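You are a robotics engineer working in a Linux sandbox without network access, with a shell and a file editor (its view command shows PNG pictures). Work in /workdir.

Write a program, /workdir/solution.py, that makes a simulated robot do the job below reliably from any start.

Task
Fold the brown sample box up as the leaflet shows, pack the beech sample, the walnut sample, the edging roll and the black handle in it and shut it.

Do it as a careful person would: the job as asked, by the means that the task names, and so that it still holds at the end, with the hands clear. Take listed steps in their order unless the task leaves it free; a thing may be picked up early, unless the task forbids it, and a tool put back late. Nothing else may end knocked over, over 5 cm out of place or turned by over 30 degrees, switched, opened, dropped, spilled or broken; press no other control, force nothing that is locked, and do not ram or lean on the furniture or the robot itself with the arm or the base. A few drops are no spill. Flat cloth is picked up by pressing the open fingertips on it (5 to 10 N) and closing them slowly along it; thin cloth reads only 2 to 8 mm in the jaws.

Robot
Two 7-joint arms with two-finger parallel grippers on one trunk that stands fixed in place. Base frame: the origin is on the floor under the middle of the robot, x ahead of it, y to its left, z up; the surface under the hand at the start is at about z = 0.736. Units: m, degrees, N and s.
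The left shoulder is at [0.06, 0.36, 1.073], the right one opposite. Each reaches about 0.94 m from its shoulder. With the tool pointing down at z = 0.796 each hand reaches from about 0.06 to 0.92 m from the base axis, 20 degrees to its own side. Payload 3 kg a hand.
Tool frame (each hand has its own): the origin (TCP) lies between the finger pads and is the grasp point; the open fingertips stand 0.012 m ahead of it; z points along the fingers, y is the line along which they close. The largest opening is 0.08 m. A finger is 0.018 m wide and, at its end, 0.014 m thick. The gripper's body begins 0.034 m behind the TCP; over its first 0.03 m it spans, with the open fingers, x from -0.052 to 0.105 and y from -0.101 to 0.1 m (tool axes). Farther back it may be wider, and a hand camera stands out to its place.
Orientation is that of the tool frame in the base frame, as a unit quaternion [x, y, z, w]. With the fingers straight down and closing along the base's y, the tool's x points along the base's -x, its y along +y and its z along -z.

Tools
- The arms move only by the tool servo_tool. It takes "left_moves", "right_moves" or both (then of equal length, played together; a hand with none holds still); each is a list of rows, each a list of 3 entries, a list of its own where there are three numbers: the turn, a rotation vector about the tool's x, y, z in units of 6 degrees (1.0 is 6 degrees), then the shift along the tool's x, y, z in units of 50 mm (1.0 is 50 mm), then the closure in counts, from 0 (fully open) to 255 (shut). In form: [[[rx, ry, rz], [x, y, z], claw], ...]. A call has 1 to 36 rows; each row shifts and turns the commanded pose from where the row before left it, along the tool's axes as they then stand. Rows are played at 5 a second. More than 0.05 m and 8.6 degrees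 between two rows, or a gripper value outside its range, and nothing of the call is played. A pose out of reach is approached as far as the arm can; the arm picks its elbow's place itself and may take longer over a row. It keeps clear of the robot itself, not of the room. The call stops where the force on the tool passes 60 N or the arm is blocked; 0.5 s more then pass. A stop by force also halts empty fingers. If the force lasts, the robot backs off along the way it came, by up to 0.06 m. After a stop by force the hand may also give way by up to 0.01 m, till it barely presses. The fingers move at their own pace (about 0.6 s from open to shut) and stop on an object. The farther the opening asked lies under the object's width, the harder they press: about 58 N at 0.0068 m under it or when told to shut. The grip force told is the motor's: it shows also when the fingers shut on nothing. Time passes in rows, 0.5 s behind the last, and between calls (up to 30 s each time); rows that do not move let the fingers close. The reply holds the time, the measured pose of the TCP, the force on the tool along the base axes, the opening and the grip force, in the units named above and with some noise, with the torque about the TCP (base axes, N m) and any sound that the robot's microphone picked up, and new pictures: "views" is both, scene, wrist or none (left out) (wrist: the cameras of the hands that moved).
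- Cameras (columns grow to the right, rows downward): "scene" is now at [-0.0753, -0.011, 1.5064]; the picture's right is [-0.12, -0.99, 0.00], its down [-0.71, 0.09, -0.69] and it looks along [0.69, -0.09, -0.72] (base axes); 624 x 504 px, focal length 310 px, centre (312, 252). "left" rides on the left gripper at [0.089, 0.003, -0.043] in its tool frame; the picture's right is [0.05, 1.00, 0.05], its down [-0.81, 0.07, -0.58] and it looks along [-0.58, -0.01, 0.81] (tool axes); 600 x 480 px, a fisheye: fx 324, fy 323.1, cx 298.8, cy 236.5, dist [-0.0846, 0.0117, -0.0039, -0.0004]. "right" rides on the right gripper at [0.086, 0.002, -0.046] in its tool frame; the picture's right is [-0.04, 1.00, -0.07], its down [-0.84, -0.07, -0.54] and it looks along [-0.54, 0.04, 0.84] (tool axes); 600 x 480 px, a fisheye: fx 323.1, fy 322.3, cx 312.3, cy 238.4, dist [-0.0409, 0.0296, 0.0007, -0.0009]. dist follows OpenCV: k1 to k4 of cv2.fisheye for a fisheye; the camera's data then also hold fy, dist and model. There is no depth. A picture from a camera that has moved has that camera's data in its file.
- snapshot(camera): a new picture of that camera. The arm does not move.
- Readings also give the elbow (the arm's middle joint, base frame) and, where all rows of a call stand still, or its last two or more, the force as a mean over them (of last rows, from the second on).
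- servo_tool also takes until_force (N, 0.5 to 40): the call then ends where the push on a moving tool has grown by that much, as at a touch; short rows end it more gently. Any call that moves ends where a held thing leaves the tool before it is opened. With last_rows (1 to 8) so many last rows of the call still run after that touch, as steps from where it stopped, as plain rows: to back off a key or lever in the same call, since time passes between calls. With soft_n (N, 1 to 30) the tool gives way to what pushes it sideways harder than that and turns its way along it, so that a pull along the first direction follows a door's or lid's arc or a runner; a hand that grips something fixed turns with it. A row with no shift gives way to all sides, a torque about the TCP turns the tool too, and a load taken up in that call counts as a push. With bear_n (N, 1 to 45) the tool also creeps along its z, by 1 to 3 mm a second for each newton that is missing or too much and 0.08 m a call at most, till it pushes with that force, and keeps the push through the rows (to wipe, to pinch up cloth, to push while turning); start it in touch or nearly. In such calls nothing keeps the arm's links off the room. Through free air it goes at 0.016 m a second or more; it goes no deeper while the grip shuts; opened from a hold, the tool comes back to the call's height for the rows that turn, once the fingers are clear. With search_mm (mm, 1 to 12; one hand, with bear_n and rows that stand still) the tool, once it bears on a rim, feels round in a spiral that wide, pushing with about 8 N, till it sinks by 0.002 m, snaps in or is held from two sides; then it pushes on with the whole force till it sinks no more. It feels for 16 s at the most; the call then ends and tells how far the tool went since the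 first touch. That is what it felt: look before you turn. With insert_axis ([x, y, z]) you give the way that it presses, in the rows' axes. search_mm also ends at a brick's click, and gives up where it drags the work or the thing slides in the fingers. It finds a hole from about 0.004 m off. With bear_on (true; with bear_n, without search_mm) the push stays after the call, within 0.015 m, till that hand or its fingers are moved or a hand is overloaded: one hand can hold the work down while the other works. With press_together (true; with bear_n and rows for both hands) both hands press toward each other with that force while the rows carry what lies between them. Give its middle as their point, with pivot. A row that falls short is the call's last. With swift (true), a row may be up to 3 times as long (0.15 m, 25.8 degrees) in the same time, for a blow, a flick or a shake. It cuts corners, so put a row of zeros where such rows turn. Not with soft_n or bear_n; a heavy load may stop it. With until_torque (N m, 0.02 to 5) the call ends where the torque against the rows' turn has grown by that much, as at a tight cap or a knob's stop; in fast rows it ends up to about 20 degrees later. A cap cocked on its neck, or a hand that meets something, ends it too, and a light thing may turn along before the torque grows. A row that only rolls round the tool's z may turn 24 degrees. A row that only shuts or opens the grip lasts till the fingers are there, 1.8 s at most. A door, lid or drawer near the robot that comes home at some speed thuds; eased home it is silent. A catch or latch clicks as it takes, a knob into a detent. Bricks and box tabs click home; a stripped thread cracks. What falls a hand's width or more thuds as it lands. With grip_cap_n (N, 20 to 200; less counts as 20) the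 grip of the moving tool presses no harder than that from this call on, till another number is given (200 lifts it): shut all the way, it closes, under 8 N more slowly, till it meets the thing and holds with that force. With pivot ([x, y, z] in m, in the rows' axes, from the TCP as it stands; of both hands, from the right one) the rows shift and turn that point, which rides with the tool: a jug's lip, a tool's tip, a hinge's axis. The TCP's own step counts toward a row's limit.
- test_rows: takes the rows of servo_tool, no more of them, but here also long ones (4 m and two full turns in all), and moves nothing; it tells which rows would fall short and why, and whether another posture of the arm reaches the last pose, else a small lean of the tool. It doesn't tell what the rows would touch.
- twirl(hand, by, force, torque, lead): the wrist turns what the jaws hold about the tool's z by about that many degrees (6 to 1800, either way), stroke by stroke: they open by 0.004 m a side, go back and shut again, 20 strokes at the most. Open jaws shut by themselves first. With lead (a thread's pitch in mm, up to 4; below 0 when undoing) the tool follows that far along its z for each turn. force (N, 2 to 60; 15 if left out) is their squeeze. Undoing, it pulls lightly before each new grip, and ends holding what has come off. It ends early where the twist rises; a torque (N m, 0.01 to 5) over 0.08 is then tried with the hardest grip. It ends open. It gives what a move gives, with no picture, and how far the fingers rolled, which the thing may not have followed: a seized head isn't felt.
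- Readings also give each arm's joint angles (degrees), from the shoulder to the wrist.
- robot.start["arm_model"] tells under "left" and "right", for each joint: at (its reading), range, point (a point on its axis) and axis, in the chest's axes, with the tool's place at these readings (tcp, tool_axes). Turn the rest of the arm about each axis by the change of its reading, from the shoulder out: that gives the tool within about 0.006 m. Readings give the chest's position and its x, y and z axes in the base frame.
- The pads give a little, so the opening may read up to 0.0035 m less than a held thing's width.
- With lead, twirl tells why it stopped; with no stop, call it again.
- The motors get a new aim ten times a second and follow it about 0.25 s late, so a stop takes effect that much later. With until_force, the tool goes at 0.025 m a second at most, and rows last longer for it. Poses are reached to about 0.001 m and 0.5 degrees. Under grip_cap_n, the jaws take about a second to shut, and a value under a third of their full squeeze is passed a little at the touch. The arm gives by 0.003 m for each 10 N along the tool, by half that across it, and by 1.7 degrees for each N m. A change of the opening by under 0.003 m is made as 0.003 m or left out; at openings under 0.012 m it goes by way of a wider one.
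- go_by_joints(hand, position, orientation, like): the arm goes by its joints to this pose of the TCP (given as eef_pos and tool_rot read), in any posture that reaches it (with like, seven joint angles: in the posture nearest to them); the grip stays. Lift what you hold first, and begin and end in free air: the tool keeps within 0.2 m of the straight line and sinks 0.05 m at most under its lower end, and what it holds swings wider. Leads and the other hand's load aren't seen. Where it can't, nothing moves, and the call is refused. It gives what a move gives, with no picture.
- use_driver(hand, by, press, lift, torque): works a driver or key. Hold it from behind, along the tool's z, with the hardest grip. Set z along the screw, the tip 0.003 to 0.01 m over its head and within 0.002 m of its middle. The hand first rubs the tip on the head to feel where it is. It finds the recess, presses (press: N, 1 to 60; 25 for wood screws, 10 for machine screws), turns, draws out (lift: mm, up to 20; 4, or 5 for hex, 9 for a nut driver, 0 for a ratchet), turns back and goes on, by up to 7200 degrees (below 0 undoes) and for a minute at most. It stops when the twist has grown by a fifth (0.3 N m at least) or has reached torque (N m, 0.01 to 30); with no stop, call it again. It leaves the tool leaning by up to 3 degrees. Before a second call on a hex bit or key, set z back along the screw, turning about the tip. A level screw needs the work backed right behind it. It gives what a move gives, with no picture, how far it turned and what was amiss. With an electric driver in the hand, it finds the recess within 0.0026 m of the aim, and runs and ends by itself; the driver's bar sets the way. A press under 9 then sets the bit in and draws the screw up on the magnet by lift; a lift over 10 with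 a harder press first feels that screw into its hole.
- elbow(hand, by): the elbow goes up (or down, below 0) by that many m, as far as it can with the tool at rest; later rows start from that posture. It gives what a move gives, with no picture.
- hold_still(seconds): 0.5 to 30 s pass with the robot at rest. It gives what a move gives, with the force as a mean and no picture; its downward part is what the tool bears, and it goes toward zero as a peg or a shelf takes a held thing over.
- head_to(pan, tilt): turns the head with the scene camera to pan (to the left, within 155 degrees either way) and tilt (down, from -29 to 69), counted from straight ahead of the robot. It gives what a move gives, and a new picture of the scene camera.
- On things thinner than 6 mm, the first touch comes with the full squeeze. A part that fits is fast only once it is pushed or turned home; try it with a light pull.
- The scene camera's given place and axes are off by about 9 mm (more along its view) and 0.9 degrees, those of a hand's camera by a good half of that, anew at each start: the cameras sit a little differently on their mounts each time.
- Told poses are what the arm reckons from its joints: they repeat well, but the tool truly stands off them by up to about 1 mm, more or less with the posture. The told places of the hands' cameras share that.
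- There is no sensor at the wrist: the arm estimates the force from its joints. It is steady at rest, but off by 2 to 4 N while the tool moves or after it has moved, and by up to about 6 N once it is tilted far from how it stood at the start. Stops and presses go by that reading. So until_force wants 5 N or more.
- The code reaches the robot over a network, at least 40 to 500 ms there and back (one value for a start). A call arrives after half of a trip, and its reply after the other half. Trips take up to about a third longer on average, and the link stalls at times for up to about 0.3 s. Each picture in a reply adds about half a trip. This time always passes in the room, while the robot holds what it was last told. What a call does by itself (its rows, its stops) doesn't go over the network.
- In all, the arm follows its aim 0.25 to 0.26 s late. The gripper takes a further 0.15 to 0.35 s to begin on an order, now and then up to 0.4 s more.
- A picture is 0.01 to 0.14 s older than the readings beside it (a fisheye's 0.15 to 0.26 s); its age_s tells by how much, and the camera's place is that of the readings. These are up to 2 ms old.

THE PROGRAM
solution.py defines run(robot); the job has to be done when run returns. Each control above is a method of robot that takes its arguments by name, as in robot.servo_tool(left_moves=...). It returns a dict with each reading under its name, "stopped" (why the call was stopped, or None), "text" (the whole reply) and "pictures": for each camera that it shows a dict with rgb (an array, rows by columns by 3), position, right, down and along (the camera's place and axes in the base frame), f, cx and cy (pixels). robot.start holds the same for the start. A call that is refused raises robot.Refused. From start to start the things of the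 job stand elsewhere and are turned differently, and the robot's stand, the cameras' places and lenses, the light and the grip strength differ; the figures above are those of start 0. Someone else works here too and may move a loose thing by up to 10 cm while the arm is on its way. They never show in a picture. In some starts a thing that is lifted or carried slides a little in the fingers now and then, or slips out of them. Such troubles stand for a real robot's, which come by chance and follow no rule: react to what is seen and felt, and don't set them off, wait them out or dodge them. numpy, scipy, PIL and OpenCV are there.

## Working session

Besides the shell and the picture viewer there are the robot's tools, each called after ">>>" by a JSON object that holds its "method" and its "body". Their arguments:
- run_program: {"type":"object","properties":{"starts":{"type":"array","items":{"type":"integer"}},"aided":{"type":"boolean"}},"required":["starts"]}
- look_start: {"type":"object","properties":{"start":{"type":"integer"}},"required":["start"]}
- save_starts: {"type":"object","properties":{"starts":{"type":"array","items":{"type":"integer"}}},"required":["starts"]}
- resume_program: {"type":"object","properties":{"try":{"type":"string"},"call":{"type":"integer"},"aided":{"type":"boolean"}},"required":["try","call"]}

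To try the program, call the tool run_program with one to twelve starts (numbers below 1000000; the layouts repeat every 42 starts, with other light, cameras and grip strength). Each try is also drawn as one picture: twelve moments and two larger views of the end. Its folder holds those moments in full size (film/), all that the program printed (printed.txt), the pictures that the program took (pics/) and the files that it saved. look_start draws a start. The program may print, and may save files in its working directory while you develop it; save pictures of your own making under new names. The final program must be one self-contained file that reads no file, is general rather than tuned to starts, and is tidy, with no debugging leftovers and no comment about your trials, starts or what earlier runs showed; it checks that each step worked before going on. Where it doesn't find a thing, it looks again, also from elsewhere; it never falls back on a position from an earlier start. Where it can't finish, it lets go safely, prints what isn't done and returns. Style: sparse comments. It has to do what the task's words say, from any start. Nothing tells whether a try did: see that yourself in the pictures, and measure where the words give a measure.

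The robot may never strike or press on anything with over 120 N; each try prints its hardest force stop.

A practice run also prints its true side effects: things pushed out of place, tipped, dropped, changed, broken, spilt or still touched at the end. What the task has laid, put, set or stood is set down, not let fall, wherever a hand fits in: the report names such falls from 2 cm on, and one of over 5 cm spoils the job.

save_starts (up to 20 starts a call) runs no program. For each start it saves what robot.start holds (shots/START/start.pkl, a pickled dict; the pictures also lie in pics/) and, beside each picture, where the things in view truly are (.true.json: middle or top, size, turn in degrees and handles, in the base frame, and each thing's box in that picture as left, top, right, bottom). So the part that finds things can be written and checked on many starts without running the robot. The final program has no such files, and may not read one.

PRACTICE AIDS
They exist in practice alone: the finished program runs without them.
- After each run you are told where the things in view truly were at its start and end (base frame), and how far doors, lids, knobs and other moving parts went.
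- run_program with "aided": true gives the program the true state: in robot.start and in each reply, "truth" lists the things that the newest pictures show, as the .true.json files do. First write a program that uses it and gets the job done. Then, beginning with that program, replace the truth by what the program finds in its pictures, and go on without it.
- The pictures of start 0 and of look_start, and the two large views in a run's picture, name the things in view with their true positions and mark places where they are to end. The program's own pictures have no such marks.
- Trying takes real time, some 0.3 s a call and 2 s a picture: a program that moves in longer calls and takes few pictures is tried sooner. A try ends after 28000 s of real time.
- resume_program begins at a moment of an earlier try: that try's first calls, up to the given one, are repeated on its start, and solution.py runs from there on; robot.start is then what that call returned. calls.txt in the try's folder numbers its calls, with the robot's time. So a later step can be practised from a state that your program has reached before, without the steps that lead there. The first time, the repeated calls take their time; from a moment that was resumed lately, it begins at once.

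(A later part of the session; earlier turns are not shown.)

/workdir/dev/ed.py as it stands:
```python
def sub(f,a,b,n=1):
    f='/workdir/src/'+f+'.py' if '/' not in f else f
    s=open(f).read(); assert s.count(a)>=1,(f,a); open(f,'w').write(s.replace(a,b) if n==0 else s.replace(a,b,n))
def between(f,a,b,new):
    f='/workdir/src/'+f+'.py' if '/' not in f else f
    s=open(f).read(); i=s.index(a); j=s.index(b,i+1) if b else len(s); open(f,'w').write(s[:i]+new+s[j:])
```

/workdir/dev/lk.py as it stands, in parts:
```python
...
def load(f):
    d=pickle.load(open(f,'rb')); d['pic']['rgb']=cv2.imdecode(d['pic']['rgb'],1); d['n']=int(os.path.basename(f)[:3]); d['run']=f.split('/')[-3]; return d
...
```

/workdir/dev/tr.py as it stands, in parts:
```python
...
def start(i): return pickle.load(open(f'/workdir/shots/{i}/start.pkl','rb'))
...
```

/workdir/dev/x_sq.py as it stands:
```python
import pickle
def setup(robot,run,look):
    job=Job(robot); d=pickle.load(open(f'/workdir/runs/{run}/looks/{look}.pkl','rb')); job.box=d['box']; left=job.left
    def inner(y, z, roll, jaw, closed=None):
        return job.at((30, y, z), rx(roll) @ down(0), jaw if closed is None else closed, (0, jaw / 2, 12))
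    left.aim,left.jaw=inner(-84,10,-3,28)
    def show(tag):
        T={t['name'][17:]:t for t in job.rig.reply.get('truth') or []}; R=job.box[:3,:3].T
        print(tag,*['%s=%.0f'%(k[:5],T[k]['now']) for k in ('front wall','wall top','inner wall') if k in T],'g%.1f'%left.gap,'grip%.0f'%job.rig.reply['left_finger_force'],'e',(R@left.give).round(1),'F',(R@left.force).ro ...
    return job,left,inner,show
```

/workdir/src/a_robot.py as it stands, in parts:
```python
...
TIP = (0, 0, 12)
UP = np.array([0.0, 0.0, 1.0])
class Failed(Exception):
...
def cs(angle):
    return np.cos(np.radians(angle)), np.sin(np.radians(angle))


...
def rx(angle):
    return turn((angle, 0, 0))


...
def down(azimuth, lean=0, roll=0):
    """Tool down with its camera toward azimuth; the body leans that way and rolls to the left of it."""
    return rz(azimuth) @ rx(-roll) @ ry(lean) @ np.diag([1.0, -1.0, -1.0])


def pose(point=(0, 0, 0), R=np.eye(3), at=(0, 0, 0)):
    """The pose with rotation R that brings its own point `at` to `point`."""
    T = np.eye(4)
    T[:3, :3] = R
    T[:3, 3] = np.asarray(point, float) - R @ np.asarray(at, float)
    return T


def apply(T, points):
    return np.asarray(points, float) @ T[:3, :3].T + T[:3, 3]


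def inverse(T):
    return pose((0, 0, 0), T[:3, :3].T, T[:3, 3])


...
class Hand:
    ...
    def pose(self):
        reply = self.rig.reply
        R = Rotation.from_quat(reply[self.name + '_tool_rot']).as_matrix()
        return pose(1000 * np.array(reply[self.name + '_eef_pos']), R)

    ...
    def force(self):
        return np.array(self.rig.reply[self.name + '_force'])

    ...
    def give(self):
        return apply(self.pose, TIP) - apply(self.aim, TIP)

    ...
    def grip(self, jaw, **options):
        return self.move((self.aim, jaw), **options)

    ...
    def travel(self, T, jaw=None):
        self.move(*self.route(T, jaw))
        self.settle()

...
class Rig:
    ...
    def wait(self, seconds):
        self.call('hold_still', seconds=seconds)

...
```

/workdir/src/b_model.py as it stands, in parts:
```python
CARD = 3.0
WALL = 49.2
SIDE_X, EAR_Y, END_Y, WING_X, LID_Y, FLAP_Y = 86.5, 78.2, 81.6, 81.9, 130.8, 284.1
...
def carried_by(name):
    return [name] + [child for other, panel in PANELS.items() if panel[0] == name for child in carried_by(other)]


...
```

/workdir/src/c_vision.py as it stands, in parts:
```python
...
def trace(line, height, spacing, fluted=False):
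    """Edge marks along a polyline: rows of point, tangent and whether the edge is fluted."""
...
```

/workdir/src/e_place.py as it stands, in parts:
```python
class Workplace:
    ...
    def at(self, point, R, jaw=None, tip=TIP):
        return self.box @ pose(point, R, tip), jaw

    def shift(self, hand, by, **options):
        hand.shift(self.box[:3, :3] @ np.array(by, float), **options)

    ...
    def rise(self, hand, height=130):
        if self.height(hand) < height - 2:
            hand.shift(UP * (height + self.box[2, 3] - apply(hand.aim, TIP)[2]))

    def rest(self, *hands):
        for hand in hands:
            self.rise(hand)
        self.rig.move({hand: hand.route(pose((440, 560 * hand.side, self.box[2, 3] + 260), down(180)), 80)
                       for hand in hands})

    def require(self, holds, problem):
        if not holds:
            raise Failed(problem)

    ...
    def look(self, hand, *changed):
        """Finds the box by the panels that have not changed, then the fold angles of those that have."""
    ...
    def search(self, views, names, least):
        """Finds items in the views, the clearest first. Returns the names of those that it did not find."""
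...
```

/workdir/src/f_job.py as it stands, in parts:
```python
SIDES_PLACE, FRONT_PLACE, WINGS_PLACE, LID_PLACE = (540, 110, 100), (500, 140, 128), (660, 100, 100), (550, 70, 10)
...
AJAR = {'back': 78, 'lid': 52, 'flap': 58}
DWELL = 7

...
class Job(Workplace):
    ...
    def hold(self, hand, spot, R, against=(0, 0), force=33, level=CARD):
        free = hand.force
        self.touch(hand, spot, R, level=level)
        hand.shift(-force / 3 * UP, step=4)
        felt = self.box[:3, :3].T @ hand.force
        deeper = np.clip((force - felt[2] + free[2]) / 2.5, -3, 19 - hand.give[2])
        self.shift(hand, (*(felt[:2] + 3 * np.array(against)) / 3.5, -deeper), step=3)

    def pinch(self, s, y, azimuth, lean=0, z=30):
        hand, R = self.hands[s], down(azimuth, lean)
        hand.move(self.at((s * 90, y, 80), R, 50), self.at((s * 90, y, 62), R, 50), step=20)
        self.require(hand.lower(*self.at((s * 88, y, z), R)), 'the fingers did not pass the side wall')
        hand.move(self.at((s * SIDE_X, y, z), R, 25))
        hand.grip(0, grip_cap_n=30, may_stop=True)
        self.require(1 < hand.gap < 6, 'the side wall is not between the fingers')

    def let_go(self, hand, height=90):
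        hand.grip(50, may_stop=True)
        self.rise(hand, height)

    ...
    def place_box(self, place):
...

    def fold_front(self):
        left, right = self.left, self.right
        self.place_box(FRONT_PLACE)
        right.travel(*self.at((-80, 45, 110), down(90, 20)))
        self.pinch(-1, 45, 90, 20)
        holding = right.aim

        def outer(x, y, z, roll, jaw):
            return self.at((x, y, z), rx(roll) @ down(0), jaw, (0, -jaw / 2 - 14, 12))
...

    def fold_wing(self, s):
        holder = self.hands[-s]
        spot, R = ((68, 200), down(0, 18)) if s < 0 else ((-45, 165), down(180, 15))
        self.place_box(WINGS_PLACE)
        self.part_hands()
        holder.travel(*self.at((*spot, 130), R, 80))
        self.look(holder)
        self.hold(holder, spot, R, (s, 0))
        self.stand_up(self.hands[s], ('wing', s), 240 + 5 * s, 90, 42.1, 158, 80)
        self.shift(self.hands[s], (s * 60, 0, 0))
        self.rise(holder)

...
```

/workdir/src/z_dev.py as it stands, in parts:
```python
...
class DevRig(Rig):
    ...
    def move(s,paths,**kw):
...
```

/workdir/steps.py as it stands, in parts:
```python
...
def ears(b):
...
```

>>> {"method": "run_program", "body": {"starts": [123,121], "aided": true}}

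```text
start 123: the program ran to its end; ended at 16 s after 12 calls; force stops 0; side effects: none; picture: runs/071_start123/film.png
truly, at the start (base frame, m): brown sample box middle [0.559, 0.1, 0.75], turned 18.0 degrees; beech sample middle [0.752, -0.258, 0.758], turned -124.0 degrees; brown sample box inside top [0.558, 0.101, 0.752], turned 18.0 degrees; walnut sample middle [0.623, -0.312, 0.758], turned 61.0 degrees; edging roll middle [0.489, -0.311, 0.759], turned -6.0 degrees; black handle middle [0.581, -0.157, 0.755], turned -65.0 degrees; brown sample box right side middle [0.665, 0.133, 0.75], turned to 0.0 degrees (shut 90.0, open 0.0); brown sample box right back ear middle [0.633, 0.234, 0.75], turned to 0.0 degrees (shut 90.0, open 0.0); brown sample box back wall middle [0.527, 0.201, 0.75], turned to -0.0 degrees (shut 90.0, open 0.0); brown sample box right front ear middle [0.697, 0.031, 0.75], turned to -0.0 degrees (shut 90.0, open 0.0); brown sample box front wall middle [0.591, -0.002, 0.75], turned to -0.0 degrees (shut 90.0, open 0.0); brown sample box wall top middle [0.599, -0.028, 0.75], turned to -0.0 degrees (shut 90.0, open 0.0); brown sample box left side middle [0.453, 0.066, 0.75], turned to 0.0 degrees (shut 90.0, open 0.0); brown sample box inner wall middle [0.608, -0.054, 0.75], turned to 0.0 degrees (shut 90.0, open 0.0); aerial coupler middle [0.475, -0.561, 0.768], turned -93.0 degrees; brown sample box left back ear middle [0.421, 0.167, 0.75], turned to 0.0 degrees (shut 90.0, open 0.0)
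truly, at the end (base frame, m): brown sample box middle [0.559, 0.1, 0.75], turned 18.0 degrees; beech sample middle [0.752, -0.258, 0.758], turned -124.0 degrees; brown sample box inside top [0.558, 0.101, 0.752], turned 18.0 degrees; walnut sample middle [0.623, -0.312, 0.758], turned 61.0 degrees; edging roll middle [0.489, -0.311, 0.759], turned -6.0 degrees; black handle middle [0.581, -0.157, 0.755], turned -65.0 degrees; brown sample box right side middle [0.665, 0.133, 0.75], turned to 0.0 degrees (shut 90.0, open 0.0); brown sample box right back ear middle [0.633, 0.234, 0.75], turned to 0.0 degrees (shut 90.0, open 0.0); brown sample box back wall middle [0.527, 0.201, 0.75], turned to -0.0 degrees (shut 90.0, open 0.0); brown sample box right front ear middle [0.697, 0.031, 0.75], turned to -0.0 degrees (shut 90.0, open 0.0); brown sample box front wall middle [0.591, -0.002, 0.75], turned to -0.0 degrees (shut 90.0, open 0.0); brown sample box wall top middle [0.599, -0.028, 0.75], turned to -0.0 degrees (shut 90.0, open 0.0); brown sample box left side middle [0.453, 0.066, 0.75], turned to 0.0 degrees (shut 90.0, open 0.0); brown sample box inner wall middle [0.608, -0.054, 0.75], turned to 0.0 degrees (shut 90.0, open 0.0); aerial coupler middle [0.475, -0.561, 0.768], turned -93.0 degrees; brown sample box left back ear middle [0.421, 0.167, 0.75], turned to 0.0 degrees (shut 90.0, open 0.0)
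truly, parts that move: brown sample box right side turns from 90 (shut) to 0 (open) degrees: 0 at the start, 0 to 0 on the way, 0 at the end; brown sample box right back ear turns from 90 (shut) to 0 (open) degrees: 0 at the start, 0 to 0 on the way, 0 at the end; brown sample box back wall turns from 90 (shut) to 0 (open) degrees: -0 at the start, -0 to -0 on the way, -0 at the end; brown sample box right front ear turns from 90 (shut) to 0 (open) degrees: -0 at the start, -0 to -0 on the way, -0 at the end; brown sample box front wall turns from 90 (shut) to 0 (open) degrees: -0 at the start, -0 to -0 on the way, -0 at the end; brown sample box wall top turns from 90 (shut) to 0 (open) degrees: -0 at the start, -0 to -0 on the way, -0 at the end; brown sample box left side turns from 90 (shut) to 0 (open) degrees: 0 at the start, 0 to 0 on the way, 0 at the end; brown sample box inner wall turns from 90 (shut) to 0 (open) degrees: 0 at the start, 0 to 0 on the way, 0 at the end
[(None, 16.6), (30, 17.3), (20, 17.8), (200, 17.2)]

start 121: the program ran to its end; ended at 19 s after 12 calls; force stops 0; side effects: none; picture: runs/071_start121/film.png
truly, at the start (base frame, m): brown sample box middle [0.568, 0.213, 0.743], turned -11.0 degrees; beech sample middle [0.519, -0.021, 0.75], turned -96.0 degrees; brown sample box inside top [0.568, 0.215, 0.744], turned -11.0 degrees; walnut sample middle [0.769, -0.123, 0.75], turned 1.0 degrees; edging roll middle [0.679, -0.106, 0.751], turned 156.0 degrees; black handle middle [0.643, -0.233, 0.747], turned 2.0 degrees; brown sample box right side middle [0.677, 0.192, 0.743], turned to 0.0 degrees (shut 90.0, open 0.0); brown sample box back wall middle [0.588, 0.318, 0.743], turned to -0.0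 degrees (shut 90.0, open 0.0); brown sample box right back ear middle [0.697, 0.296, 0.743], turned to 0.0 degrees (shut 90.0, open 0.0); brown sample box front wall middle [0.548, 0.109, 0.743], turned to -0.0 degrees (shut 90.0, open 0.0); brown sample box left side middle [0.459, 0.234, 0.743], turned to 0.0 degrees (shut 90.0, open 0.0); brown sample box right front ear middle [0.657, 0.087, 0.743], turned to -0.0 degrees (shut 90.0, open 0.0); brown sample box wall top middle [0.543, 0.081, 0.743], turned to -0.0 degrees (shut 90.0, open 0.0); large grommet middle [0.64, -0.467, 0.756], turned -90.0 degrees; brown sample box left back ear middle [0.479, 0.338, 0.743], turned to 0.0 degrees (shut 90.0, open 0.0); large grommet cover middle [0.555, -0.467, 0.759], turned -90.0 degrees
truly, at the end (base frame, m): brown sample box middle [0.568, 0.213, 0.743], turned -11.0 degrees; beech sample middle [0.519, -0.021, 0.75], turned -96.0 degrees; brown sample box inside top [0.568, 0.215, 0.744], turned -11.0 degrees; walnut sample middle [0.769, -0.123, 0.75], turned 1.0 degrees; edging roll middle [0.679, -0.106, 0.751], turned 156.0 degrees; black handle middle [0.643, -0.233, 0.747], turned 2.0 degrees; brown sample box right side middle [0.677, 0.192, 0.743], turned to 0.0 degrees (shut 90.0, open 0.0); brown sample box back wall middle [0.588, 0.318, 0.743], turned to -0.0 degrees (shut 90.0, open 0.0); brown sample box right back ear middle [0.697, 0.296, 0.743], turned to 0.0 degrees (shut 90.0, open 0.0); brown sample box front wall middle [0.548, 0.109, 0.743], turned to -0.0 degrees (shut 90.0, open 0.0); brown sample box left side middle [0.459, 0.234, 0.743], turned to 0.0 degrees (shut 90.0, open 0.0); brown sample box right front ear middle [0.657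, 0.087, 0.743], turned to -0.0 degrees (shut 90.0, open 0.0); brown sample box wall top middle [0.543, 0.081, 0.743], turned to -0.0 degrees (shut 90.0, open 0.0); large grommet middle [0.64, -0.467, 0.756], turned -90.0 degrees; brown sample box left back ear middle [0.479, 0.338, 0.743], turned to 0.0 degrees (shut 90.0, open 0.0); large grommet cover middle [0.555, -0.467, 0.759], turned -90.0 degrees
truly, parts that move: brown sample box right side turns from 90 (shut) to 0 (open) degrees: 0 at the start, 0 to 0 on the way, 0 at the end; brown sample box back wall turns from 90 (shut) to 0 (open) degrees: -0 at the start, -0 to -0 on the way, -0 at the end; brown sample box right back ear turns from 90 (shut) to 0 (open) degrees: 0 at the start, 0 to 0 on the way, 0 at the end; brown sample box front wall turns from 90 (shut) to 0 (open) degrees: -0 at the start, -0 to -0 on the way, -0 at the end; brown sample box left side turns from 90 (shut) to 0 (open) degrees: 0 at the start, 0 to 0 on the way, 0 at the end; brown sample box right front ear turns from 90 (shut) to 0 (open) degrees: -0 at the start, -0 to -0 on the way, -0 at the end; brown sample box wall top turns from 90 (shut) to 0 (open) degrees: -0 at the start, -0 to -0 on the way, -0 at the end; brown sample box left back ear turns from 90 (shut) to 0 (open) degrees: 0 at the start, 0 to 0 on the way, 0 at the end
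[(None, 36.1), (30, 0.0), (20, 36.2), (200, 36.6)]
```

```bash
cd /workdir; python3 - <<'E'
import sys; sys.path.insert(0,'dev')
from ed import *
between('f_job',"    def fold_front(self):","    def fold_wing(self",'''    def astride(self, y, z, roll, width, jaw=None):
        """The left fingers either side of the front wall, the outer one's tip at y and z."""
        return self.at((30, y, z), rx(roll) @ down(0), width if jaw is None else jaw, (0, width / 2, 12))

    def raise_front(self):
        """Lifts the box to get the left fingers under the front panels, then rolls these over the ears."""
        left, right = self.left, self.right
        holding = right.aim

        def outer(x, y, z, roll, jaw):
            return self.at((x, y, z), rx(roll) @ down(0), jaw, (0, -jaw / 2 - 14, 12))

        def lift(by):
            return pose(self.box[:3, :3] @ (0.08 * max(by, 0), 0, by)) @ holding, None

        def wall(angle):
            radius, (c, s) = np.interp(angle, (15, 40, 60, 90), (93, 91, 91, 92)), cs(angle)
            return outer(np.interp(angle, (30, 90), (-18, 30)), -END_Y - radius * c, radius * s,
                         min(30, 0.4 * angle + 17), np.interp(angle, (45, 85), (0, 44)))

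        def rim(angle):
            c, s = cs(angle)
            return outer(30, -83 + 42 * s - 1.5 * c, 50.4 + 42 * c + 1.5 * s, 30, 44)

        self.rig.move({left: [outer(-18, -195, 60, 20, 0), outer(-18, -195, 13, 20, 0)], right: [lift(0), lift(40)]},
                      step=15)
        left.move(outer(-18, -178, 13, 20, 0), step=5)
        self.rig.move({left: [outer(-18, -173, 22, 22, 0)], right: [lift(-4)]}, step=5)
        self.require(right.give[2] < 12, 'the box slid in the fingers')
        left.move(*map(wall, range(15, 86, 5)))
        left.move(*map(rim, range(6, 61, 6)))

    def lock_front(self):
        """Squeezes the inner wall against the ears and presses its tabs into their slots. True if they click."""
        left, clicks = self.left, self.rig.clicks
        for step in ((-88, 38, 30, 44), (-86, 32, 26, 44), (-86, 30, 18, 44), (-86, 28, 10, 39), (-85, 26, 0, 34),
                     (-84, 20, 0, 28), (-84, 10, -3, 28), (-83, 14, -3, 28)):
            left.move(self.astride(*step), step=6, swing=4, grip_cap_n=200)
            if left.give[2] > 9:
                return False
        for _ in range(12):
            left.move(*[self.astride(-83, 14, -1, width, 0) for width in np.linspace(left.gap - 8, 10, 4)],
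                      *[self.astride(-83, 14, 0, 12, 0)] * 7, may_stop=True)
            if left.gap < 10.2:
                break
            left.move(self.astride(-83, 14, -1, left.gap + 6), may_stop=True)
        if not 4 < left.gap < 10.2:
            return False
        left.move(*[self.astride(-83, 12, 0, 10, 0)] * 3, grip_cap_n=20, may_stop=True)
        for z in (0, -4, -7, -10, -13):
            left.move(self.astride(-83, z, 0, 10, 0), step=1.5, may_stop=True)
            if left.force[2] > 38:
                break
        self.rig.wait(2.5)
        return self.rig.clicks > clicks

    def fold_front(self):
        left, right = self.left, self.right
        self.place_box(FRONT_PLACE)
        right.travel(*self.at((-80, 45, 110), down(90, 20)))
        self.pinch(-1, 45, 90, 20)
        left.travel(*self.at((40, -200, 120), down(0), 80))
        self.look(left)
        if self.folds['front']:
            left.move(*[self.astride(y, z, 30, 80) for y, z in ((-130, 90), (-130, 28), (-88, 36))], step=8)
        else:
            self.raise_front()
        locked = self.lock_front()
        if left.gap > 4:
            self.folds.update(SPRUNG_FRONT)
        left.grip(40 if locked else 70, may_stop=True)
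        self.rise(left)
        self.require(locked, 'the tabs did not click home')
        self.folds.update({name: 90 for wall in ('front', ('side', 1), ('side', -1)) for name in carried_by(wall)})
        self.look(left)
        self.rest(left)
        self.let_go(right)

''')
sub('f_job',"DWELL = 7","SPRUNG_FRONT = {'front': 48, 'top': 55, 'inner': 45}\nDWELL = 7")
E
grep -h "^7 " runs/067_start12[135]/log.txt; dev/build "RETRY=True"; dev/d "[0]" 8 | tail -3
```

```text
7 lding the ears c232 t482
7 lding the ears c207 t391
7 lding the ears c300 t514

start 0 1  rbla:-42 FAILED the item clings to the fingers  
```

```bash
cd /workdir; dev/build "
class F(DevJob):
    once=True
    def lock_front(s):
        if not s.once: return super().lock_front()
        s.once=False
        for step in ((-88, 38, 30, 44), (-86, 32, 26, 44), (-86, 30, 18, 44), (-86, 28, 10, 39)): s.left.move(s.astride(*step), step=6, swing=4)
        return False
DEVJOB=F"
```

```text
(no output)
```

>>> {"method": "resume_program", "body": {"try": "067_start123", "call": 207, "aided": true}}

```text
start 123: the program ran to its end; ended at 1117 s after 434 calls; force stops 1, the hardest at 60 N; side effects: none; picture: runs/072_start123/film.png
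truly, at the start (base frame, m): brown sample box middle [0.559, 0.1, 0.75], turned 18.0 degrees; beech sample middle [0.752, -0.258, 0.758], turned -124.0 degrees; brown sample box inside top [0.558, 0.101, 0.752], turned 18.0 degrees; walnut sample middle [0.623, -0.312, 0.758], turned 61.0 degrees; edging roll middle [0.489, -0.311, 0.759], turned -6.0 degrees; black handle middle [0.581, -0.157, 0.755], turned -65.0 degrees; brown sample box right side middle [0.665, 0.133, 0.75], turned to 0.0 degrees (shut 90.0, open 0.0); brown sample box right back ear middle [0.633, 0.234, 0.75], turned to 0.0 degrees (shut 90.0, open 0.0); brown sample box back wall middle [0.527, 0.201, 0.75], turned to -0.0 degrees (shut 90.0, open 0.0); brown sample box right front ear middle [0.697, 0.031, 0.75], turned to -0.0 degrees (shut 90.0, open 0.0); brown sample box front wall middle [0.591, -0.002, 0.75], turned to -0.0 degrees (shut 90.0, open 0.0); brown sample box wall top middle [0.599, -0.028, 0.75], turned to -0.0 degrees (shut 90.0, open 0.0); brown sample box left side middle [0.453, 0.066, 0.75], turned to 0.0 degrees (shut 90.0, open 0.0); brown sample box inner wall middle [0.608, -0.054, 0.75], turned to 0.0 degrees (shut 90.0, open 0.0); aerial coupler middle [0.475, -0.561, 0.768], turned -93.0 degrees; brown sample box left back ear middle [0.421, 0.167, 0.75], turned to 0.0 degrees (shut 90.0, open 0.0)
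truly, at the end (base frame, m): brown sample box middle [0.546, 0.066, 0.75], turned 10.0 degrees; aerial coupler middle [0.475, -0.561, 0.768], turned -93.0 degrees; large grommet cover middle [0.544, -0.577, 0.767], turned -93.0 degrees; large grommet middle [0.629, -0.582, 0.764], turned -93.0 degrees
truly, parts that move: brown sample box right side turns from 90 (shut) to 0 (open) degrees: 0 at the start, 0 to 154.1 on the way, 89.1 at the end; brown sample box right back ear turns from 90 (shut) to 0 (open) degrees: 0 at the start, -56.6 to 155.3 on the way, 89.4 at the end; brown sample box back wall turns from 90 (shut) to 0 (open) degrees: -0 at the start, -2 to 90.5 on the way, 87.8 at the end; brown sample box right front ear turns from 90 (shut) to 0 (open) degrees: -0 at the start, -56.6 to 147.7 on the way, 89.6 at the end; brown sample box front wall turns from 90 (shut) to 0 (open) degrees: -0 at the start, -0 to 90.8 on the way, 89.4 at the end; brown sample box wall top turns from 90 (shut) to 0 (open) degrees: -0 at the start, -0 to 84.6 on the way, 84.4 at the end; brown sample box left side turns from 90 (shut) to 0 (open) degrees: 0 at the start, 0 to 153.9 on the way, 89.7 at the end; brown sample box inner wall turns from 90 (shut) to 0 (open) degrees: 0 at the start, 0 to 110.9 on the way, 94.7 at the end
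```

```bash
cd /workdir; cat runs/072*/log.txt; dev/t 72_123 233 310 150; dev/build "RETRY=True"
```

```text
resumed /workdir/runs/067_start123/ck_7.pkl
  FAILED 241 the tabs did not click home
  ! 266 look err [-3.4  2.6 -0.8]
  FAILED 301 the tabs did not click home
  ! 327 look err [-2.   3.7 -0.6]
8 the front wall c353 t643 grips(2, 276)
9  the lid wings c394 t711
  ! 407 STOP row 2 (left hand): the force on the tool passed its limit a
  FAILED 407 a move was stopped: stopped in row 2 (left hand): the force on the tool passed its limit at 60 N (the readings are from after the stop); the commanded pose is now the measured one
10  the lid wings c450 t810
11 g the lid flap c491 t880
12  the back wall c512 t923
13 e beech sample c536 t954
14  walnut sample c560 t985
15 he edging roll c584 t1018
16 e black handle c609 t1050
17 utting the box c641 t1115 lid=90/92
real 726
233 raise_front side-=90 front=13 top=6 inner=5 box 1 1 2 y-0 t0 r:e 0.6 -0.5 4.1 r:F 3 2 12
234 raise_front ear--=89 front=79 box 4 3 1 y2 t0 r:g3.2
235 raise_front ear+-=93 front=90 top=42 inner=13 l:e -0.5 0.7 2.2
236 lock_front ear+-=94 ear--=96 top=55 l:e -0.5 -3.6 2.3 l:F 1 -9 4
237 lock_front side+=86 top=68 inner=21 l:e -0.1 -3.1 3.7
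238 lock_front ear+-=96 top=74 inner=29 l:F 1 -7 11
239 lock_front side+=88 ear+-=94 ear--=93 top=83 inner=41 l:e -0.4 -0.7 2.9 l:F 1 -3 9
240 fold_front ear+-=90 ear--=90 top=76 inner=28 l:e -1.0 0.5 5.3 l:F -2 -1 4
241 rise ear+-=87 ear--=87 front=51 top=42 inner=17 box 2 2 1 y1 t0 l:e 0.5 0.3 0.6 r:g2.8
242 stand_back snaps t446
243 stand_back snaps t446
244 stand_back snaps t446
245 stand_back
246 rest l:e -0.9 0.0 0.3
247 stand_back r:F 2 -1 4
248 stand_back r:e -0.7 -0.7 0.3
249 rise
250 rest
251 travel r:e -0.5 1.0 2.3 r:F 3 0 -0
252 settle go_by t466 r:e -0.4 0.2 0.2
257 rest
258 travel
259 settle go_by t478
260 pinch
261 lower
262 pinch
263 pinch r:g2.8
264 travel l:e 0.9 -0.7 -0.3
267 fold_front ear+-=89 ear--=89 front=80 box 3 -1 2 y1 t0 l:e 1.1 -2.0 0.0
268 lock_front top=36 inner=14
269 lock_front top=40 inner=16 l:e 1.2 -3.6 2.8 l:F 5 -5 6
270 lock_front front=81 top=48 inner=19
271 lock_front front=79 top=55 inner=24 l:e 1.0 -2.2 2.8
272 lock_front front=81 inner=34 l:e 0.9 -2.8 4.1 l:g39.9
273 lock_front front=76 top=61 inner=35 l:e 0.6 -4.1 7.2 l:F 4 -6 15
274 lock_front top=75 inner=38 l:e 0.4 -4.4 4.7 l:F 3 -8 10 l:g36.0
275 lock_front l:e 1.2 -3.6 0.9 l:F 1 -8 3 r:e 0.0 1.6 0.3 r:F 0 5 4
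276 lock_front front=70 top=67 inner=49 l:e 0.6 -1.2 0.3 l:F -1 -1 0 l:g34.7 r:F 4 1 3
277 lock_front front=83 top=59 inner=32 l:F 1 -6 4 l:g43.0
278 lock_front ear+-=87 front=57 top=62 inner=54 box 4 1 4 y2 t1 l:e 2.4 -3.5 -1.4 l:g33.6 r:F 2 6 4 r:g3.2
279 lock_front ear+-=89 front=82 top=55 inner=38 box 3 0 2 y2 t0 l:e 1.1 -2.2 0.5 l:g42.0 r:g2.8
280 lock_front ear+-=87 front=57 top=58 inner=59 box 4 1 4 y2 t1 l:e 2.2 -3.9 -1.2 l:g32.9 r:g3.2
281 lock_front ear+-=89 front=82 top=54 inner=41 box 4 -0 2 y1 t0 l:e 1.2 -2.2 0.1 l:g41.6 r:g2.8
282 lock_front ear+-=87 front=57 inner=64 box 4 1 5 y2 t1 l:e 2.3 -3.9 -1.0 l:g32.2 r:g3.2
283 lock_front ear+-=89 front=81 top=51 inner=44 box 3 0 2 y1 t0 l:e 1.3 -2.3 0.2 l:g41.6 r:g2.8
284 lock_front ear+-=87 front=57 inner=66 box 4 1 5 y2 t1 l:e 2.0 -3.7 -1.2 l:g32.2 r:g3.2
285 lock_front ear+-=89 front=82 top=46 inner=49 box 4 -0 2 y1 t0 l:e 1.4 -2.3 0.3 l:g41.3 r:g2.8
286 lock_front ear+-=87 front=58 inner=70 box 4 2 4 y2 t1 l:e 2.6 -3.5 -1.1 l:F 2 -10 2 l:g31.8 r:g3.2
287 lock_front ear+-=89 front=81 top=48 inner=47 box 3 0 2 y1 t0 l:e 1.2 -2.4 0.3 l:g41.3 r:g2.8
288 lock_front ear+-=87 front=59 top=44 inner=72 box 4 1 4 y2 t1 l:e 2.2 -3.8 -0.6 l:g32.2 r:g3.2
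289 lock_front ear+-=89 front=82 inner=50 box 4 -0 2 y1 t0 l:e 1.2 -2.2 0.3 l:F 3 -5 2 l:g41.3 r:g2.8
290 lock_front ear+-=87 front=58 inner=73 box 4 1 5 y2 t1 l:e 2.1 -3.7 -0.5 l:F 2 -10 2 l:g31.8 r:g3.2
291 lock_front ear+-=89 front=80 inner=52 box 5 0 2 y1 t0 l:g40.6 r:g2.8
292 lock_front ear+-=87 front=58 inner=75 box 4 2 5 y2 t2 l:g31.1 r:g3.2
293 lock_front ear+-=89 front=80 top=40 inner=56 box 4 1 2 y2 t0 l:e 1.4 -2.2 -0.1 l:g40.3 r:g2.8
294 lock_front ear+-=87 front=58 inner=78 box 4 2 5 y2 t2 l:e 2.3 -3.8 -1.0 l:g30.8 r:g3.2
295 lock_front ear+-=89 front=80 inner=58 box 4 1 2 y2 t0 l:e 1.1 -2.3 -0.1 l:g39.9 r:g2.8
296 lock_front ear+-=87 front=58 inner=78 box 4 2 5 y2 t2 l:e 2.2 -3.6 -0.5 l:g30.8 r:g3.2
297 lock_front ear+-=89 front=80 inner=59 box 5 0 2 y2 t0 l:g39.5 r:g2.8
298 lock_front ear+-=87 front=58 inner=78 box 4 2 5 y2 t2 l:g31.1 r:g3.2
299 lock_front ear+-=89 front=80 inner=58 box 4 1 2 y2 t0 l:e 1.4 -2.2 -0.1 l:g39.9 r:g2.8
300 fold_front front=69 top=49 inner=56 box 3 -1 2 y1 t0 l:e 0.0 -0.2 0.1 l:F -0 -1 2 r:e 0.3 0.0 0.0 r:F 2 1 1
301 rise ear+-=87 ear--=87 front=51 top=43 inner=45
302 stand_back snaps t556
303 stand_back snaps t556
304 stand_back snaps t556
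305 stand_back
306 rest
307 stand_back
308 stand_back
309 rise
310 rest
```

```bash
cd /workdir; dev/t 72_123 334 349 150; echo; grep fold_front runs/067_start149/trace.txt | tail -6 | cut -c1-150; python3 - <<'E'
import glob,re
out=[]
for f in sorted(glob.glob('runs/05[5-7]_start*/trace.txt'))+sorted(glob.glob('runs/06[0-9]_start*/trace.txt')):
    st={}
    for l in open(f):
        for k in ('inner','top'):
            m=re.search(' '+re.escape(k)+r'=(\S+)',l)
            if m: st[k]=m[1]
    out.append('%s/%s'%(st.get('top'),st.get('inner')))
print(*out)
E
```

```text
334 lock_front top=75 inner=74 l:F -0 -6 3 r:F 1 6 4
335 lock_front top=80 inner=76 l:e -0.8 -1.4 2.6 l:F 0 -5 8
336 lock_front box 4 -2 2 y1 t0 l:e 0.6 -1.1 -1.0 l:F 0 -5 1
337 lock_front ear+-=90 top=69 inner=105 l:g12.9
338 lock_front inner=96 r:F 3 1 1
339 lock_front inner=111 l:g9.5
340 lock_front l:e 0.0 -1.1 1.8
341 lock_front top=73 inner=107 l:e -0.3 -1.6 12.8 l:F 9 2 31
342 lock_front top=78 inner=103 l:e -1.2 -1.7 14.3
343 lock_front top=80 inner=100 l:F 6 2 36
344 lock_front l:e -2.3 -1.9 16.2
345 lock_front hold_ t634 top=84 inner=96 box 2 -3 2 y1 t0
346 fold_front inner=94 l:F 0 -3 4
347 rise l:e 0.3 -0.3 0.3

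261 fold_front servo t480 ear+-=90 top=70 inner=110 l:e 0.4 -1.3 3.9 l:F -1 -5 8 l:g9.2
262 fold_front servo t482 top=68 inner=112 l:e -0.5 2.6 3.7 l:F 1 7 11
263 fold_front servo t483 box 1 2 0 y1 t0
264 fold_front servo t485 top=80 inner=100 l:e -0.8 1.7 12.3 l:F 7 10 32 r:F 2 -2 2
265 fold_front servo t487 top=83 inner=98 l:e -1.0 1.6 15.6 l:F 9 11 39
266 fold_front servo t489 l:F -0 1 -0
87/92 91/90 88/90 90/90 88/90 86/92 -0/0 91/90 93/86 87/92 90/90 81/97 87/93 87/91 86/92 90/90 85/94 -0/0 93/86 93/88 86/92 87/91 90/90 90/89 93/86 88/91 88/91 -0/0 81/98 88/90 87/92 91/90 87/91 91/89 91/90 48/46 54/65 91/90 93/86 90/90 83/98
```

```bash
cd /workdir; python3 - <<'E'
import sys; sys.path.insert(0,'dev')
from ed import *
between('f_job',"        for z in (0, -4, -7, -10, -13):","    def fold_wing(self",'''        for z in (0, -4, -7, -10):
            left.move(self.astride(-83, z, 0, 10, 0), step=1.5, may_stop=True)
            if left.force[2] > 38:
                break
        self.rig.wait(2)
        left.grip(40, may_stop=True)
        self.rise(left, 80)
        self.hold(left, (15, -113), down(0), level=WALL + CARD)
        self.rig.wait(1)
        self.rise(left, 80)
        return self.rig.clicks > clicks

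    def fold_front(self):
        left, right = self.left, self.right
        self.place_box(FRONT_PLACE)
        right.travel(*self.at((-80, 45, 110), down(90, 20)))
        self.pinch(-1, 45, 90, 20)
        left.travel(*self.at((40, -200, 120), down(0), 80))
        self.look(left)
        if self.folds['front']:
            left.move(*[self.astride(y, z, 30, 44) for y, z in ((-180, 100), (-180, 44), (-97, 44))], step=8)
        else:
            self.raise_front()
        if not self.lock_front():
            if left.gap > 4:
                self.folds.update(SPRUNG_FRONT)
            left.grip(70, may_stop=True)
            self.rise(left)
            raise Failed('the tabs did not click home')
        self.folds.update({name: 90 for wall in ('front', ('side', 1), ('side', -1)) for name in carried_by(wall)})
        left.move(self.astride(-83, 130, 0, 10, 80))
        self.look(left)
        self.rest(left)
        self.let_go(right)

''')
E
dev/build "
class F(DevJob):
    k=0
    def lock_front(s):
        s.k+=1
        if s.k>2: return super().lock_front()
        for step in ((-88, 38, 30, 44), (-86, 32, 26, 44), (-86, 30, 18, 44), (-86, 28, 10, 39), (-85, 26, 0, 34),(-84, 20, 0, 28), (-84, 10, -3, 28), (-83, 14, -3, 24))[:2 if s.k==1 else 8]: s.left.move(s.astride(*step), step=6, swing=4)
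        return False
DEVJOB=F; UNTIL=8"
```

```text
(no output)
```

>>> {"method": "resume_program", "body": {"try": "067_start123", "call": 207, "aided": true}}

```text
start 123: the program ran to its end; ended at 637 s after 146 calls; force stops 0; side effects: none; picture: runs/073_start123/film.png
truly, at the start (base frame, m): brown sample box middle [0.559, 0.1, 0.75], turned 18.0 degrees; beech sample middle [0.752, -0.258, 0.758], turned -124.0 degrees; brown sample box inside top [0.558, 0.101, 0.752], turned 18.0 degrees; walnut sample middle [0.623, -0.312, 0.758], turned 61.0 degrees; edging roll middle [0.489, -0.311, 0.759], turned -6.0 degrees; black handle middle [0.581, -0.157, 0.755], turned -65.0 degrees; brown sample box right side middle [0.665, 0.133, 0.75], turned to 0.0 degrees (shut 90.0, open 0.0); brown sample box right back ear middle [0.633, 0.234, 0.75], turned to 0.0 degrees (shut 90.0, open 0.0); brown sample box back wall middle [0.527, 0.201, 0.75], turned to -0.0 degrees (shut 90.0, open 0.0); brown sample box right front ear middle [0.697, 0.031, 0.75], turned to -0.0 degrees (shut 90.0, open 0.0); brown sample box front wall middle [0.591, -0.002, 0.75], turned to -0.0 degrees (shut 90.0, open 0.0); brown sample box wall top middle [0.599, -0.028, 0.75], turned to -0.0 degrees (shut 90.0, open 0.0); brown sample box left side middle [0.453, 0.066, 0.75], turned to 0.0 degrees (shut 90.0, open 0.0); brown sample box inner wall middle [0.608, -0.054, 0.75], turned to 0.0 degrees (shut 90.0, open 0.0); aerial coupler middle [0.475, -0.561, 0.768], turned -93.0 degrees; brown sample box left back ear middle [0.421, 0.167, 0.75], turned to 0.0 degrees (shut 90.0, open 0.0)
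truly, at the end (base frame, m): brown sample box middle [0.5, 0.138, 0.751], turned 128.0 degrees; beech sample middle [0.752, -0.258, 0.758], turned -124.0 degrees; brown sample box inside top [0.498, 0.137, 0.752], turned 128.0 degrees; walnut sample middle [0.623, -0.312, 0.758], turned 61.0 degrees; edging roll middle [0.489, -0.311, 0.759], turned -6.0 degrees; black handle middle [0.581, -0.157, 0.755], turned -65.0 degrees; brown sample box left back ear middle [0.474, 0.044, 0.775], turned to 89.9 degrees (shut 90.0, open 0.0); brown sample box left side middle [0.553, 0.07, 0.775], turned to 90.1 degrees (shut 90.0, open 0.0); brown sample box back wall middle [0.416, 0.073, 0.751], turned to -0.1 degrees (shut 90.0, open 0.0); brown sample box left front ear middle [0.597, 0.141, 0.775], turned to 89.6 degrees (shut 90.0, open 0.0); brown sample box wall top middle [0.562, 0.187, 0.799], turned to 91.1 degrees (shut 90.0, open 0.0); brown sample box right back ear middle [0.402, 0.137, 0.775], turned to 90.7 degrees (shut 90.0, open 0.0); brown sample box inner wall middle [0.559, 0.184, 0.775], turned to 88.1 degrees (shut 90.0, open 0.0); brown sample box front wall middle [0.564, 0.189, 0.775], turned to 89.4 degrees (shut 90.0, open 0.0); brown sample box left lid wing middle [0.395, -0.07, 0.751], turned to 0.5 degrees (shut 90.0, open 0.0); brown sample box right side middle [0.446, 0.207, 0.775], turned to 90.0 degrees (shut 90.0, open 0.0)
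truly, parts that move: brown sample box right side turns from 90 (shut) to 0 (open) degrees: 0 at the start, 0 to 90.3 on the way, 90 at the end; brown sample box right back ear turns from 90 (shut) to 0 (open) degrees: 0 at the start, 0 to 91 on the way, 90.7 at the end; brown sample box back wall turns from 90 (shut) to 0 (open) degrees: -0 at the start, -0.3 to 0.8 on the way, -0.1 at the end; brown sample box right front ear turns from 90 (shut) to 0 (open) degrees: -0 at the start, -0 to 95.3 on the way, 89.6 at the end; brown sample box front wall turns from 90 (shut) to 0 (open) degrees: -0 at the start, -0 to 90.8 on the way, 89.4 at the end; brown sample box wall top turns from 90 (shut) to 0 (open) degrees: -0 at the start, -0 to 98.2 on the way, 91.1 at the end; brown sample box left side turns from 90 (shut) to 0 (open) degrees: 0 at the start, 0 to 90.2 on the way, 90.1 at the end; brown sample box inner wall turns from 90 (shut) to 0 (open) degrees: 0 at the start, 0 to 109.8 on the way, 88.1 at the end
```

```bash
cd /workdir; cat runs/073*/log.txt; dev/t 73_123 238 350 130 | grep -vE "stand_back|rest|settle|travel|pinch|lower"; dev/build "RETRY=True"; dev/t 72_123 398 408 170;  dev/t 67_121 328 337 170;
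```

```text
resumed /workdir/runs/067_start123/ck_7.pkl
  FAILED 239 the tabs did not click home
  ! 264 look err [-1.8  3.3 -0.1]
  FAILED 275 the tabs did not click home
  ! 300 look err [-5.1  3.2 -0.2]
8 the front wall c353 t636 grips(2, 271)
real 318
238 fold_front ear--=94 top=62 inner=13 l:e -0.4 -4.6 6.0
239 rise ear+-=87 ear--=87 front=50 top=33 inner=6 box 1 1 1 y0 t0 l:e -0.1 0.6 0.1 l:F 2 -0 2 r:g2.8
247 rise
265 fold_front ear+-=92 ear--=90 front=90 top=50 inner=10 box 2 -2 2 y1 t0 l:e 0.3 -1.2 -0.2 r:e 0.0 1.2 -0.1
266 lock_front top=62 inner=14 l:e 0.1 -3.3 0.3 l:F 1 -6 4
267 lock_front side+=88 top=73 inner=18
268 lock_front top=86 l:e -0.1 -2.0 0.8
269 lock_front side+=90 top=97 inner=23 l:F -1 -1 8
270 lock_front inner=36 l:e -0.2 -0.8 1.4
271 lock_front ear+-=90 inner=59 l:e -0.0 -3.0 1.1 l:F -1 -7 6 l:g21.7
272 lock_front l:e 0.2 -0.8 1.3
273 lock_front l:e 0.2 -1.1 -1.3 l:F -0 -2 0 l:g26.9
274 fold_front ear+-=88 ear--=88 front=68 top=70 inner=36
275 rise front=52 top=56 inner=31
283 rise r:e -0.1 -0.9 0.5
287 view hold_ t522 l:e -1.0 -0.8 -0.8
301 fold_front front=71 top=59 box 5 -2 2 y0 t0 l:e 1.4 -2.4 -0.4
302 lock_front front=82 l:F 0 -4 4
303 lock_front front=85 top=68 inner=34
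304 lock_front top=76 inner=38
305 lock_front top=82 inner=44
306 lock_front front=88 top=90 inner=48
307 lock_front front=90 top=96 inner=52 l:F 2 0 3
308 lock_front inner=59
309 lock_front
310 lock_front top=87 inner=76 box 6 -6 3 y-1 t1 l:e 0.1 -0.6 -0.5 l:g21.0 r:e 0.7 -0.9 0.7
311 lock_front front=89 top=89 inner=68 box 6 -2 2 y0 t0 l:e 1.6 -2.5 -0.7 l:F 1 -4 2 r:e 0.2 0.8 0.1
312 lock_front top=84 inner=80 box 5 -5 2 y-1 t0 l:e 0.3 -0.4 -0.4 l:F -1 2 5 l:g19.9 r:e 0.6 -0.6 0.2
313 lock_front top=87 inner=70 box 5 -2 2 y0 t0 l:e 1.9 -1.8 -0.6 l:F 2 -3 1 r:e -0.1 0.7 0.0
314 lock_front top=82 inner=82 box 6 -4 2 y-1 t0 l:e 1.0 -0.3 -0.7 l:F -0 2 4 l:g19.6
315 lock_front inner=74 box 5 -2 2 y0 t0 l:e 1.6 -2.1 -1.1 l:F 1 -3 1
316 lock_front top=79 inner=88 l:e 1.4 -0.9 -0.7 l:F -1 2 3 l:g18.2 r:e 0.4 -0.5 0.2
317 lock_front inner=79 l:e 1.7 -2.2 -0.8 l:F 1 -4 2
318 lock_front top=77 inner=91 l:g17.5
319 lock_front top=80 inner=80
320 lock_front front=90 top=73 inner=97 l:e 1.0 -0.7 -1.1 l:g15.7
321 lock_front top=76 inner=86 r:e -0.4 0.8 0.3
322 lock_front ear+-=90 ear--=90 top=72 inner=98 l:g15.7
323 lock_front top=76 inner=85
324 lock_front top=71 inner=100 l:g15.0
325 lock_front top=74 inner=89
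326 lock_front top=71 inner=101 l:g14.3
327 lock_front top=73 inner=91
328 lock_front top=70 inner=104 l:g13.6
329 lock_front top=75 inner=90 l:e 1.0 -1.2 -2.4
330 lock_front top=69 inner=104 l:g12.9
331 lock_front top=76 inner=91
332 lock_front top=69 inner=110 l:g10.1
333 lock_front top=70 l:e 0.7 -1.4 0.2 l:g9.5
334 lock_front top=81 inner=100 l:e 0.2 -1.4 10.0 l:F 7 3 29
335 lock_front l:e -1.1 -1.7 10.3
336 lock_front top=84 inner=97 l:e -1.3 -1.8 13.0 l:F 7 3 36
337 lock_front top=89 inner=92 l:e -1.2 -2.2 15.4 l:F 10 5 41
338 lock_front hold_ t617 top=91 inner=90
339 lock_front l:F 0 -0 1
340 rise l:e 0.7 -0.3 -1.6
341 touch
342 touch l:e 0.0 -0.7 2.3 l:F 3 -0 10
343 hold l:e -0.5 -1.0 12.5 l:F 9 0 33
344 hold l:e -3.0 -1.1 13.3 l:F 4 1 34
345 lock_front hold_ t627
346 rise l:e 0.2 -0.5 -2.4 l:F -0 -2 2
347 fold_front
400 touch box 1 -0 2 y1 t0
401 touch l:e 0.6 -1.0 0.1 r:e 0.2 -0.6 3.5 r:F 1 4 7
402 hold r:e 0.5 -0.9 13.9 r:F -2 9 29
403 hold r:e 0.3 -3.3 15.5
404 travel r:F -0 5 33
405 lever side-=92
406 lever l:e 0.5 -0.7 1.9 l:F 2 -1 7
407 lever l:e 1.7 -1.3 1.0 r:F 2 2 3
408 stand_back snaps t734 l:e 0.0 0.0 0.0
328 touch box 0 -1 2 y0 t0 r:g62.1
329 touch r:e 0.6 -0.8 3.3 r:F -0 -0 6
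330 hold side-=92 r:e 0.8 -1.0 13.7 r:F -4 8 29
331 hold r:e 1.0 -3.3 15.2 r:F -3 4 30
332 travel
333 lever
334 lever l:e 0.0 0.4 2.1 l:F 4 1 9
335 lever l:e -0.4 0.3 0.5 l:F 2 -0 2
336 lever l:e 4.5 -0.2 1.2 r:F -1 2 3
337 stand_back snaps t680 l:e 0.0 0.0 0.0
```

```bash
cd /workdir; python3 - <<'E'
import sys; sys.path.insert(0,'dev')
from ed import *
between('f_job',"                     (-84, 20, 0, 28), (-84, 10, -3, 28)","        for z in (0, -4, -7, -10):",'''                     (-84, 20, 0, 28), (-84, 7, -3, 28), (-83, 11, -3, 28)):
            left.move(self.astride(*step), step=6, swing=4, grip_cap_n=200)
            if left.give[2] > 9:
                return False
        for _ in range(16):
            left.move(*[self.astride(-83, 11, -1, width, 0) for width in np.linspace(left.gap - 8, 10, 8)],
                      may_stop=True)
            self.rig.wait(3)
            if left.gap < 10.2:
                break
            left.move(self.astride(-83, 11, -1, left.gap + 6), may_stop=True)
        if not 4 < left.gap < 10.2:
            return False
        left.move(*[self.astride(-83, 10, 0, 10, 0)] * 3, grip_cap_n=20, may_stop=True)
''')
E
ls runs/067_start121/looks | tr '\n' ' '; sed -n '333,337p' runs/067_start121/calls.txt
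cat dev/x_sq.py - <<'E' | dev/x
def run(robot):
    job=Job(robot); job.box=pickle.load(open('/workdir/runs/067_start121/looks/'+sorted(f for f in __import__('os').listdir('/workdir/runs/067_start121/looks') if f>'336')[0],'rb'))['box']; h=job.left; h.jaw=0; R=job.box[:3,:3].T
    print(robot.start['text'][:1200])
    h.aim=pose(-1.0*UP)@h.aim
    for k in range(12):
        st=job.shift(h,(-1,0,0),may_stop=True); r=job.rig.reply
        print(k,r['stopped'],apply(inverse(job.box),apply(h.pose,TIP)).round(1),(R@h.give).round(1),(R@h.force).round(1),r['left_finger_force'],r['left_wrist_torque'],job.right.force)
        if r['stopped']: print(r['text']); break
E
```

```text
004.pkl 007.pkl 010.pkl 013.pkl 023.pkl 027.pkl 030.pkl 033.pkl 036.pkl 039.pkl 045.pkl 048.pkl 062.pkl 068.pkl 070.pkl 074.pkl 094.pkl 102.pkl 114.pkl 118.pkl 138.pkl 146.pkl 163.pkl 169.pkl 186.pkl 192.pkl 209.pkl 214.pkl 231.pkl 236.pkl 246.pkl 254.pkl 276.pkl 284.pkl 294.pkl 298.pkl 319.pkl 327.pkl 349.pkl 351.pkl 356.pkl 378.pkl 380.pkl 385.pkl 404.pkl 412.pkl 422.pkl 426.pkl 446.pkl 452.pkl 469.pkl 474.pkl 477.pkl 491.pkl 493.pkl 498.pkl 501.pkl 515.pkl 517.pkl 522.pkl 525.pkl 540.pkl 542.pkl 547.pkl 550.pkl 564.pkl 566.pkl 597.pkl 333 675.0 s servo_tool
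334 677.5 s servo_tool
335 678.8 s servo_tool
336 680.4 s servo_tool
337 680.6 s snapshot
```

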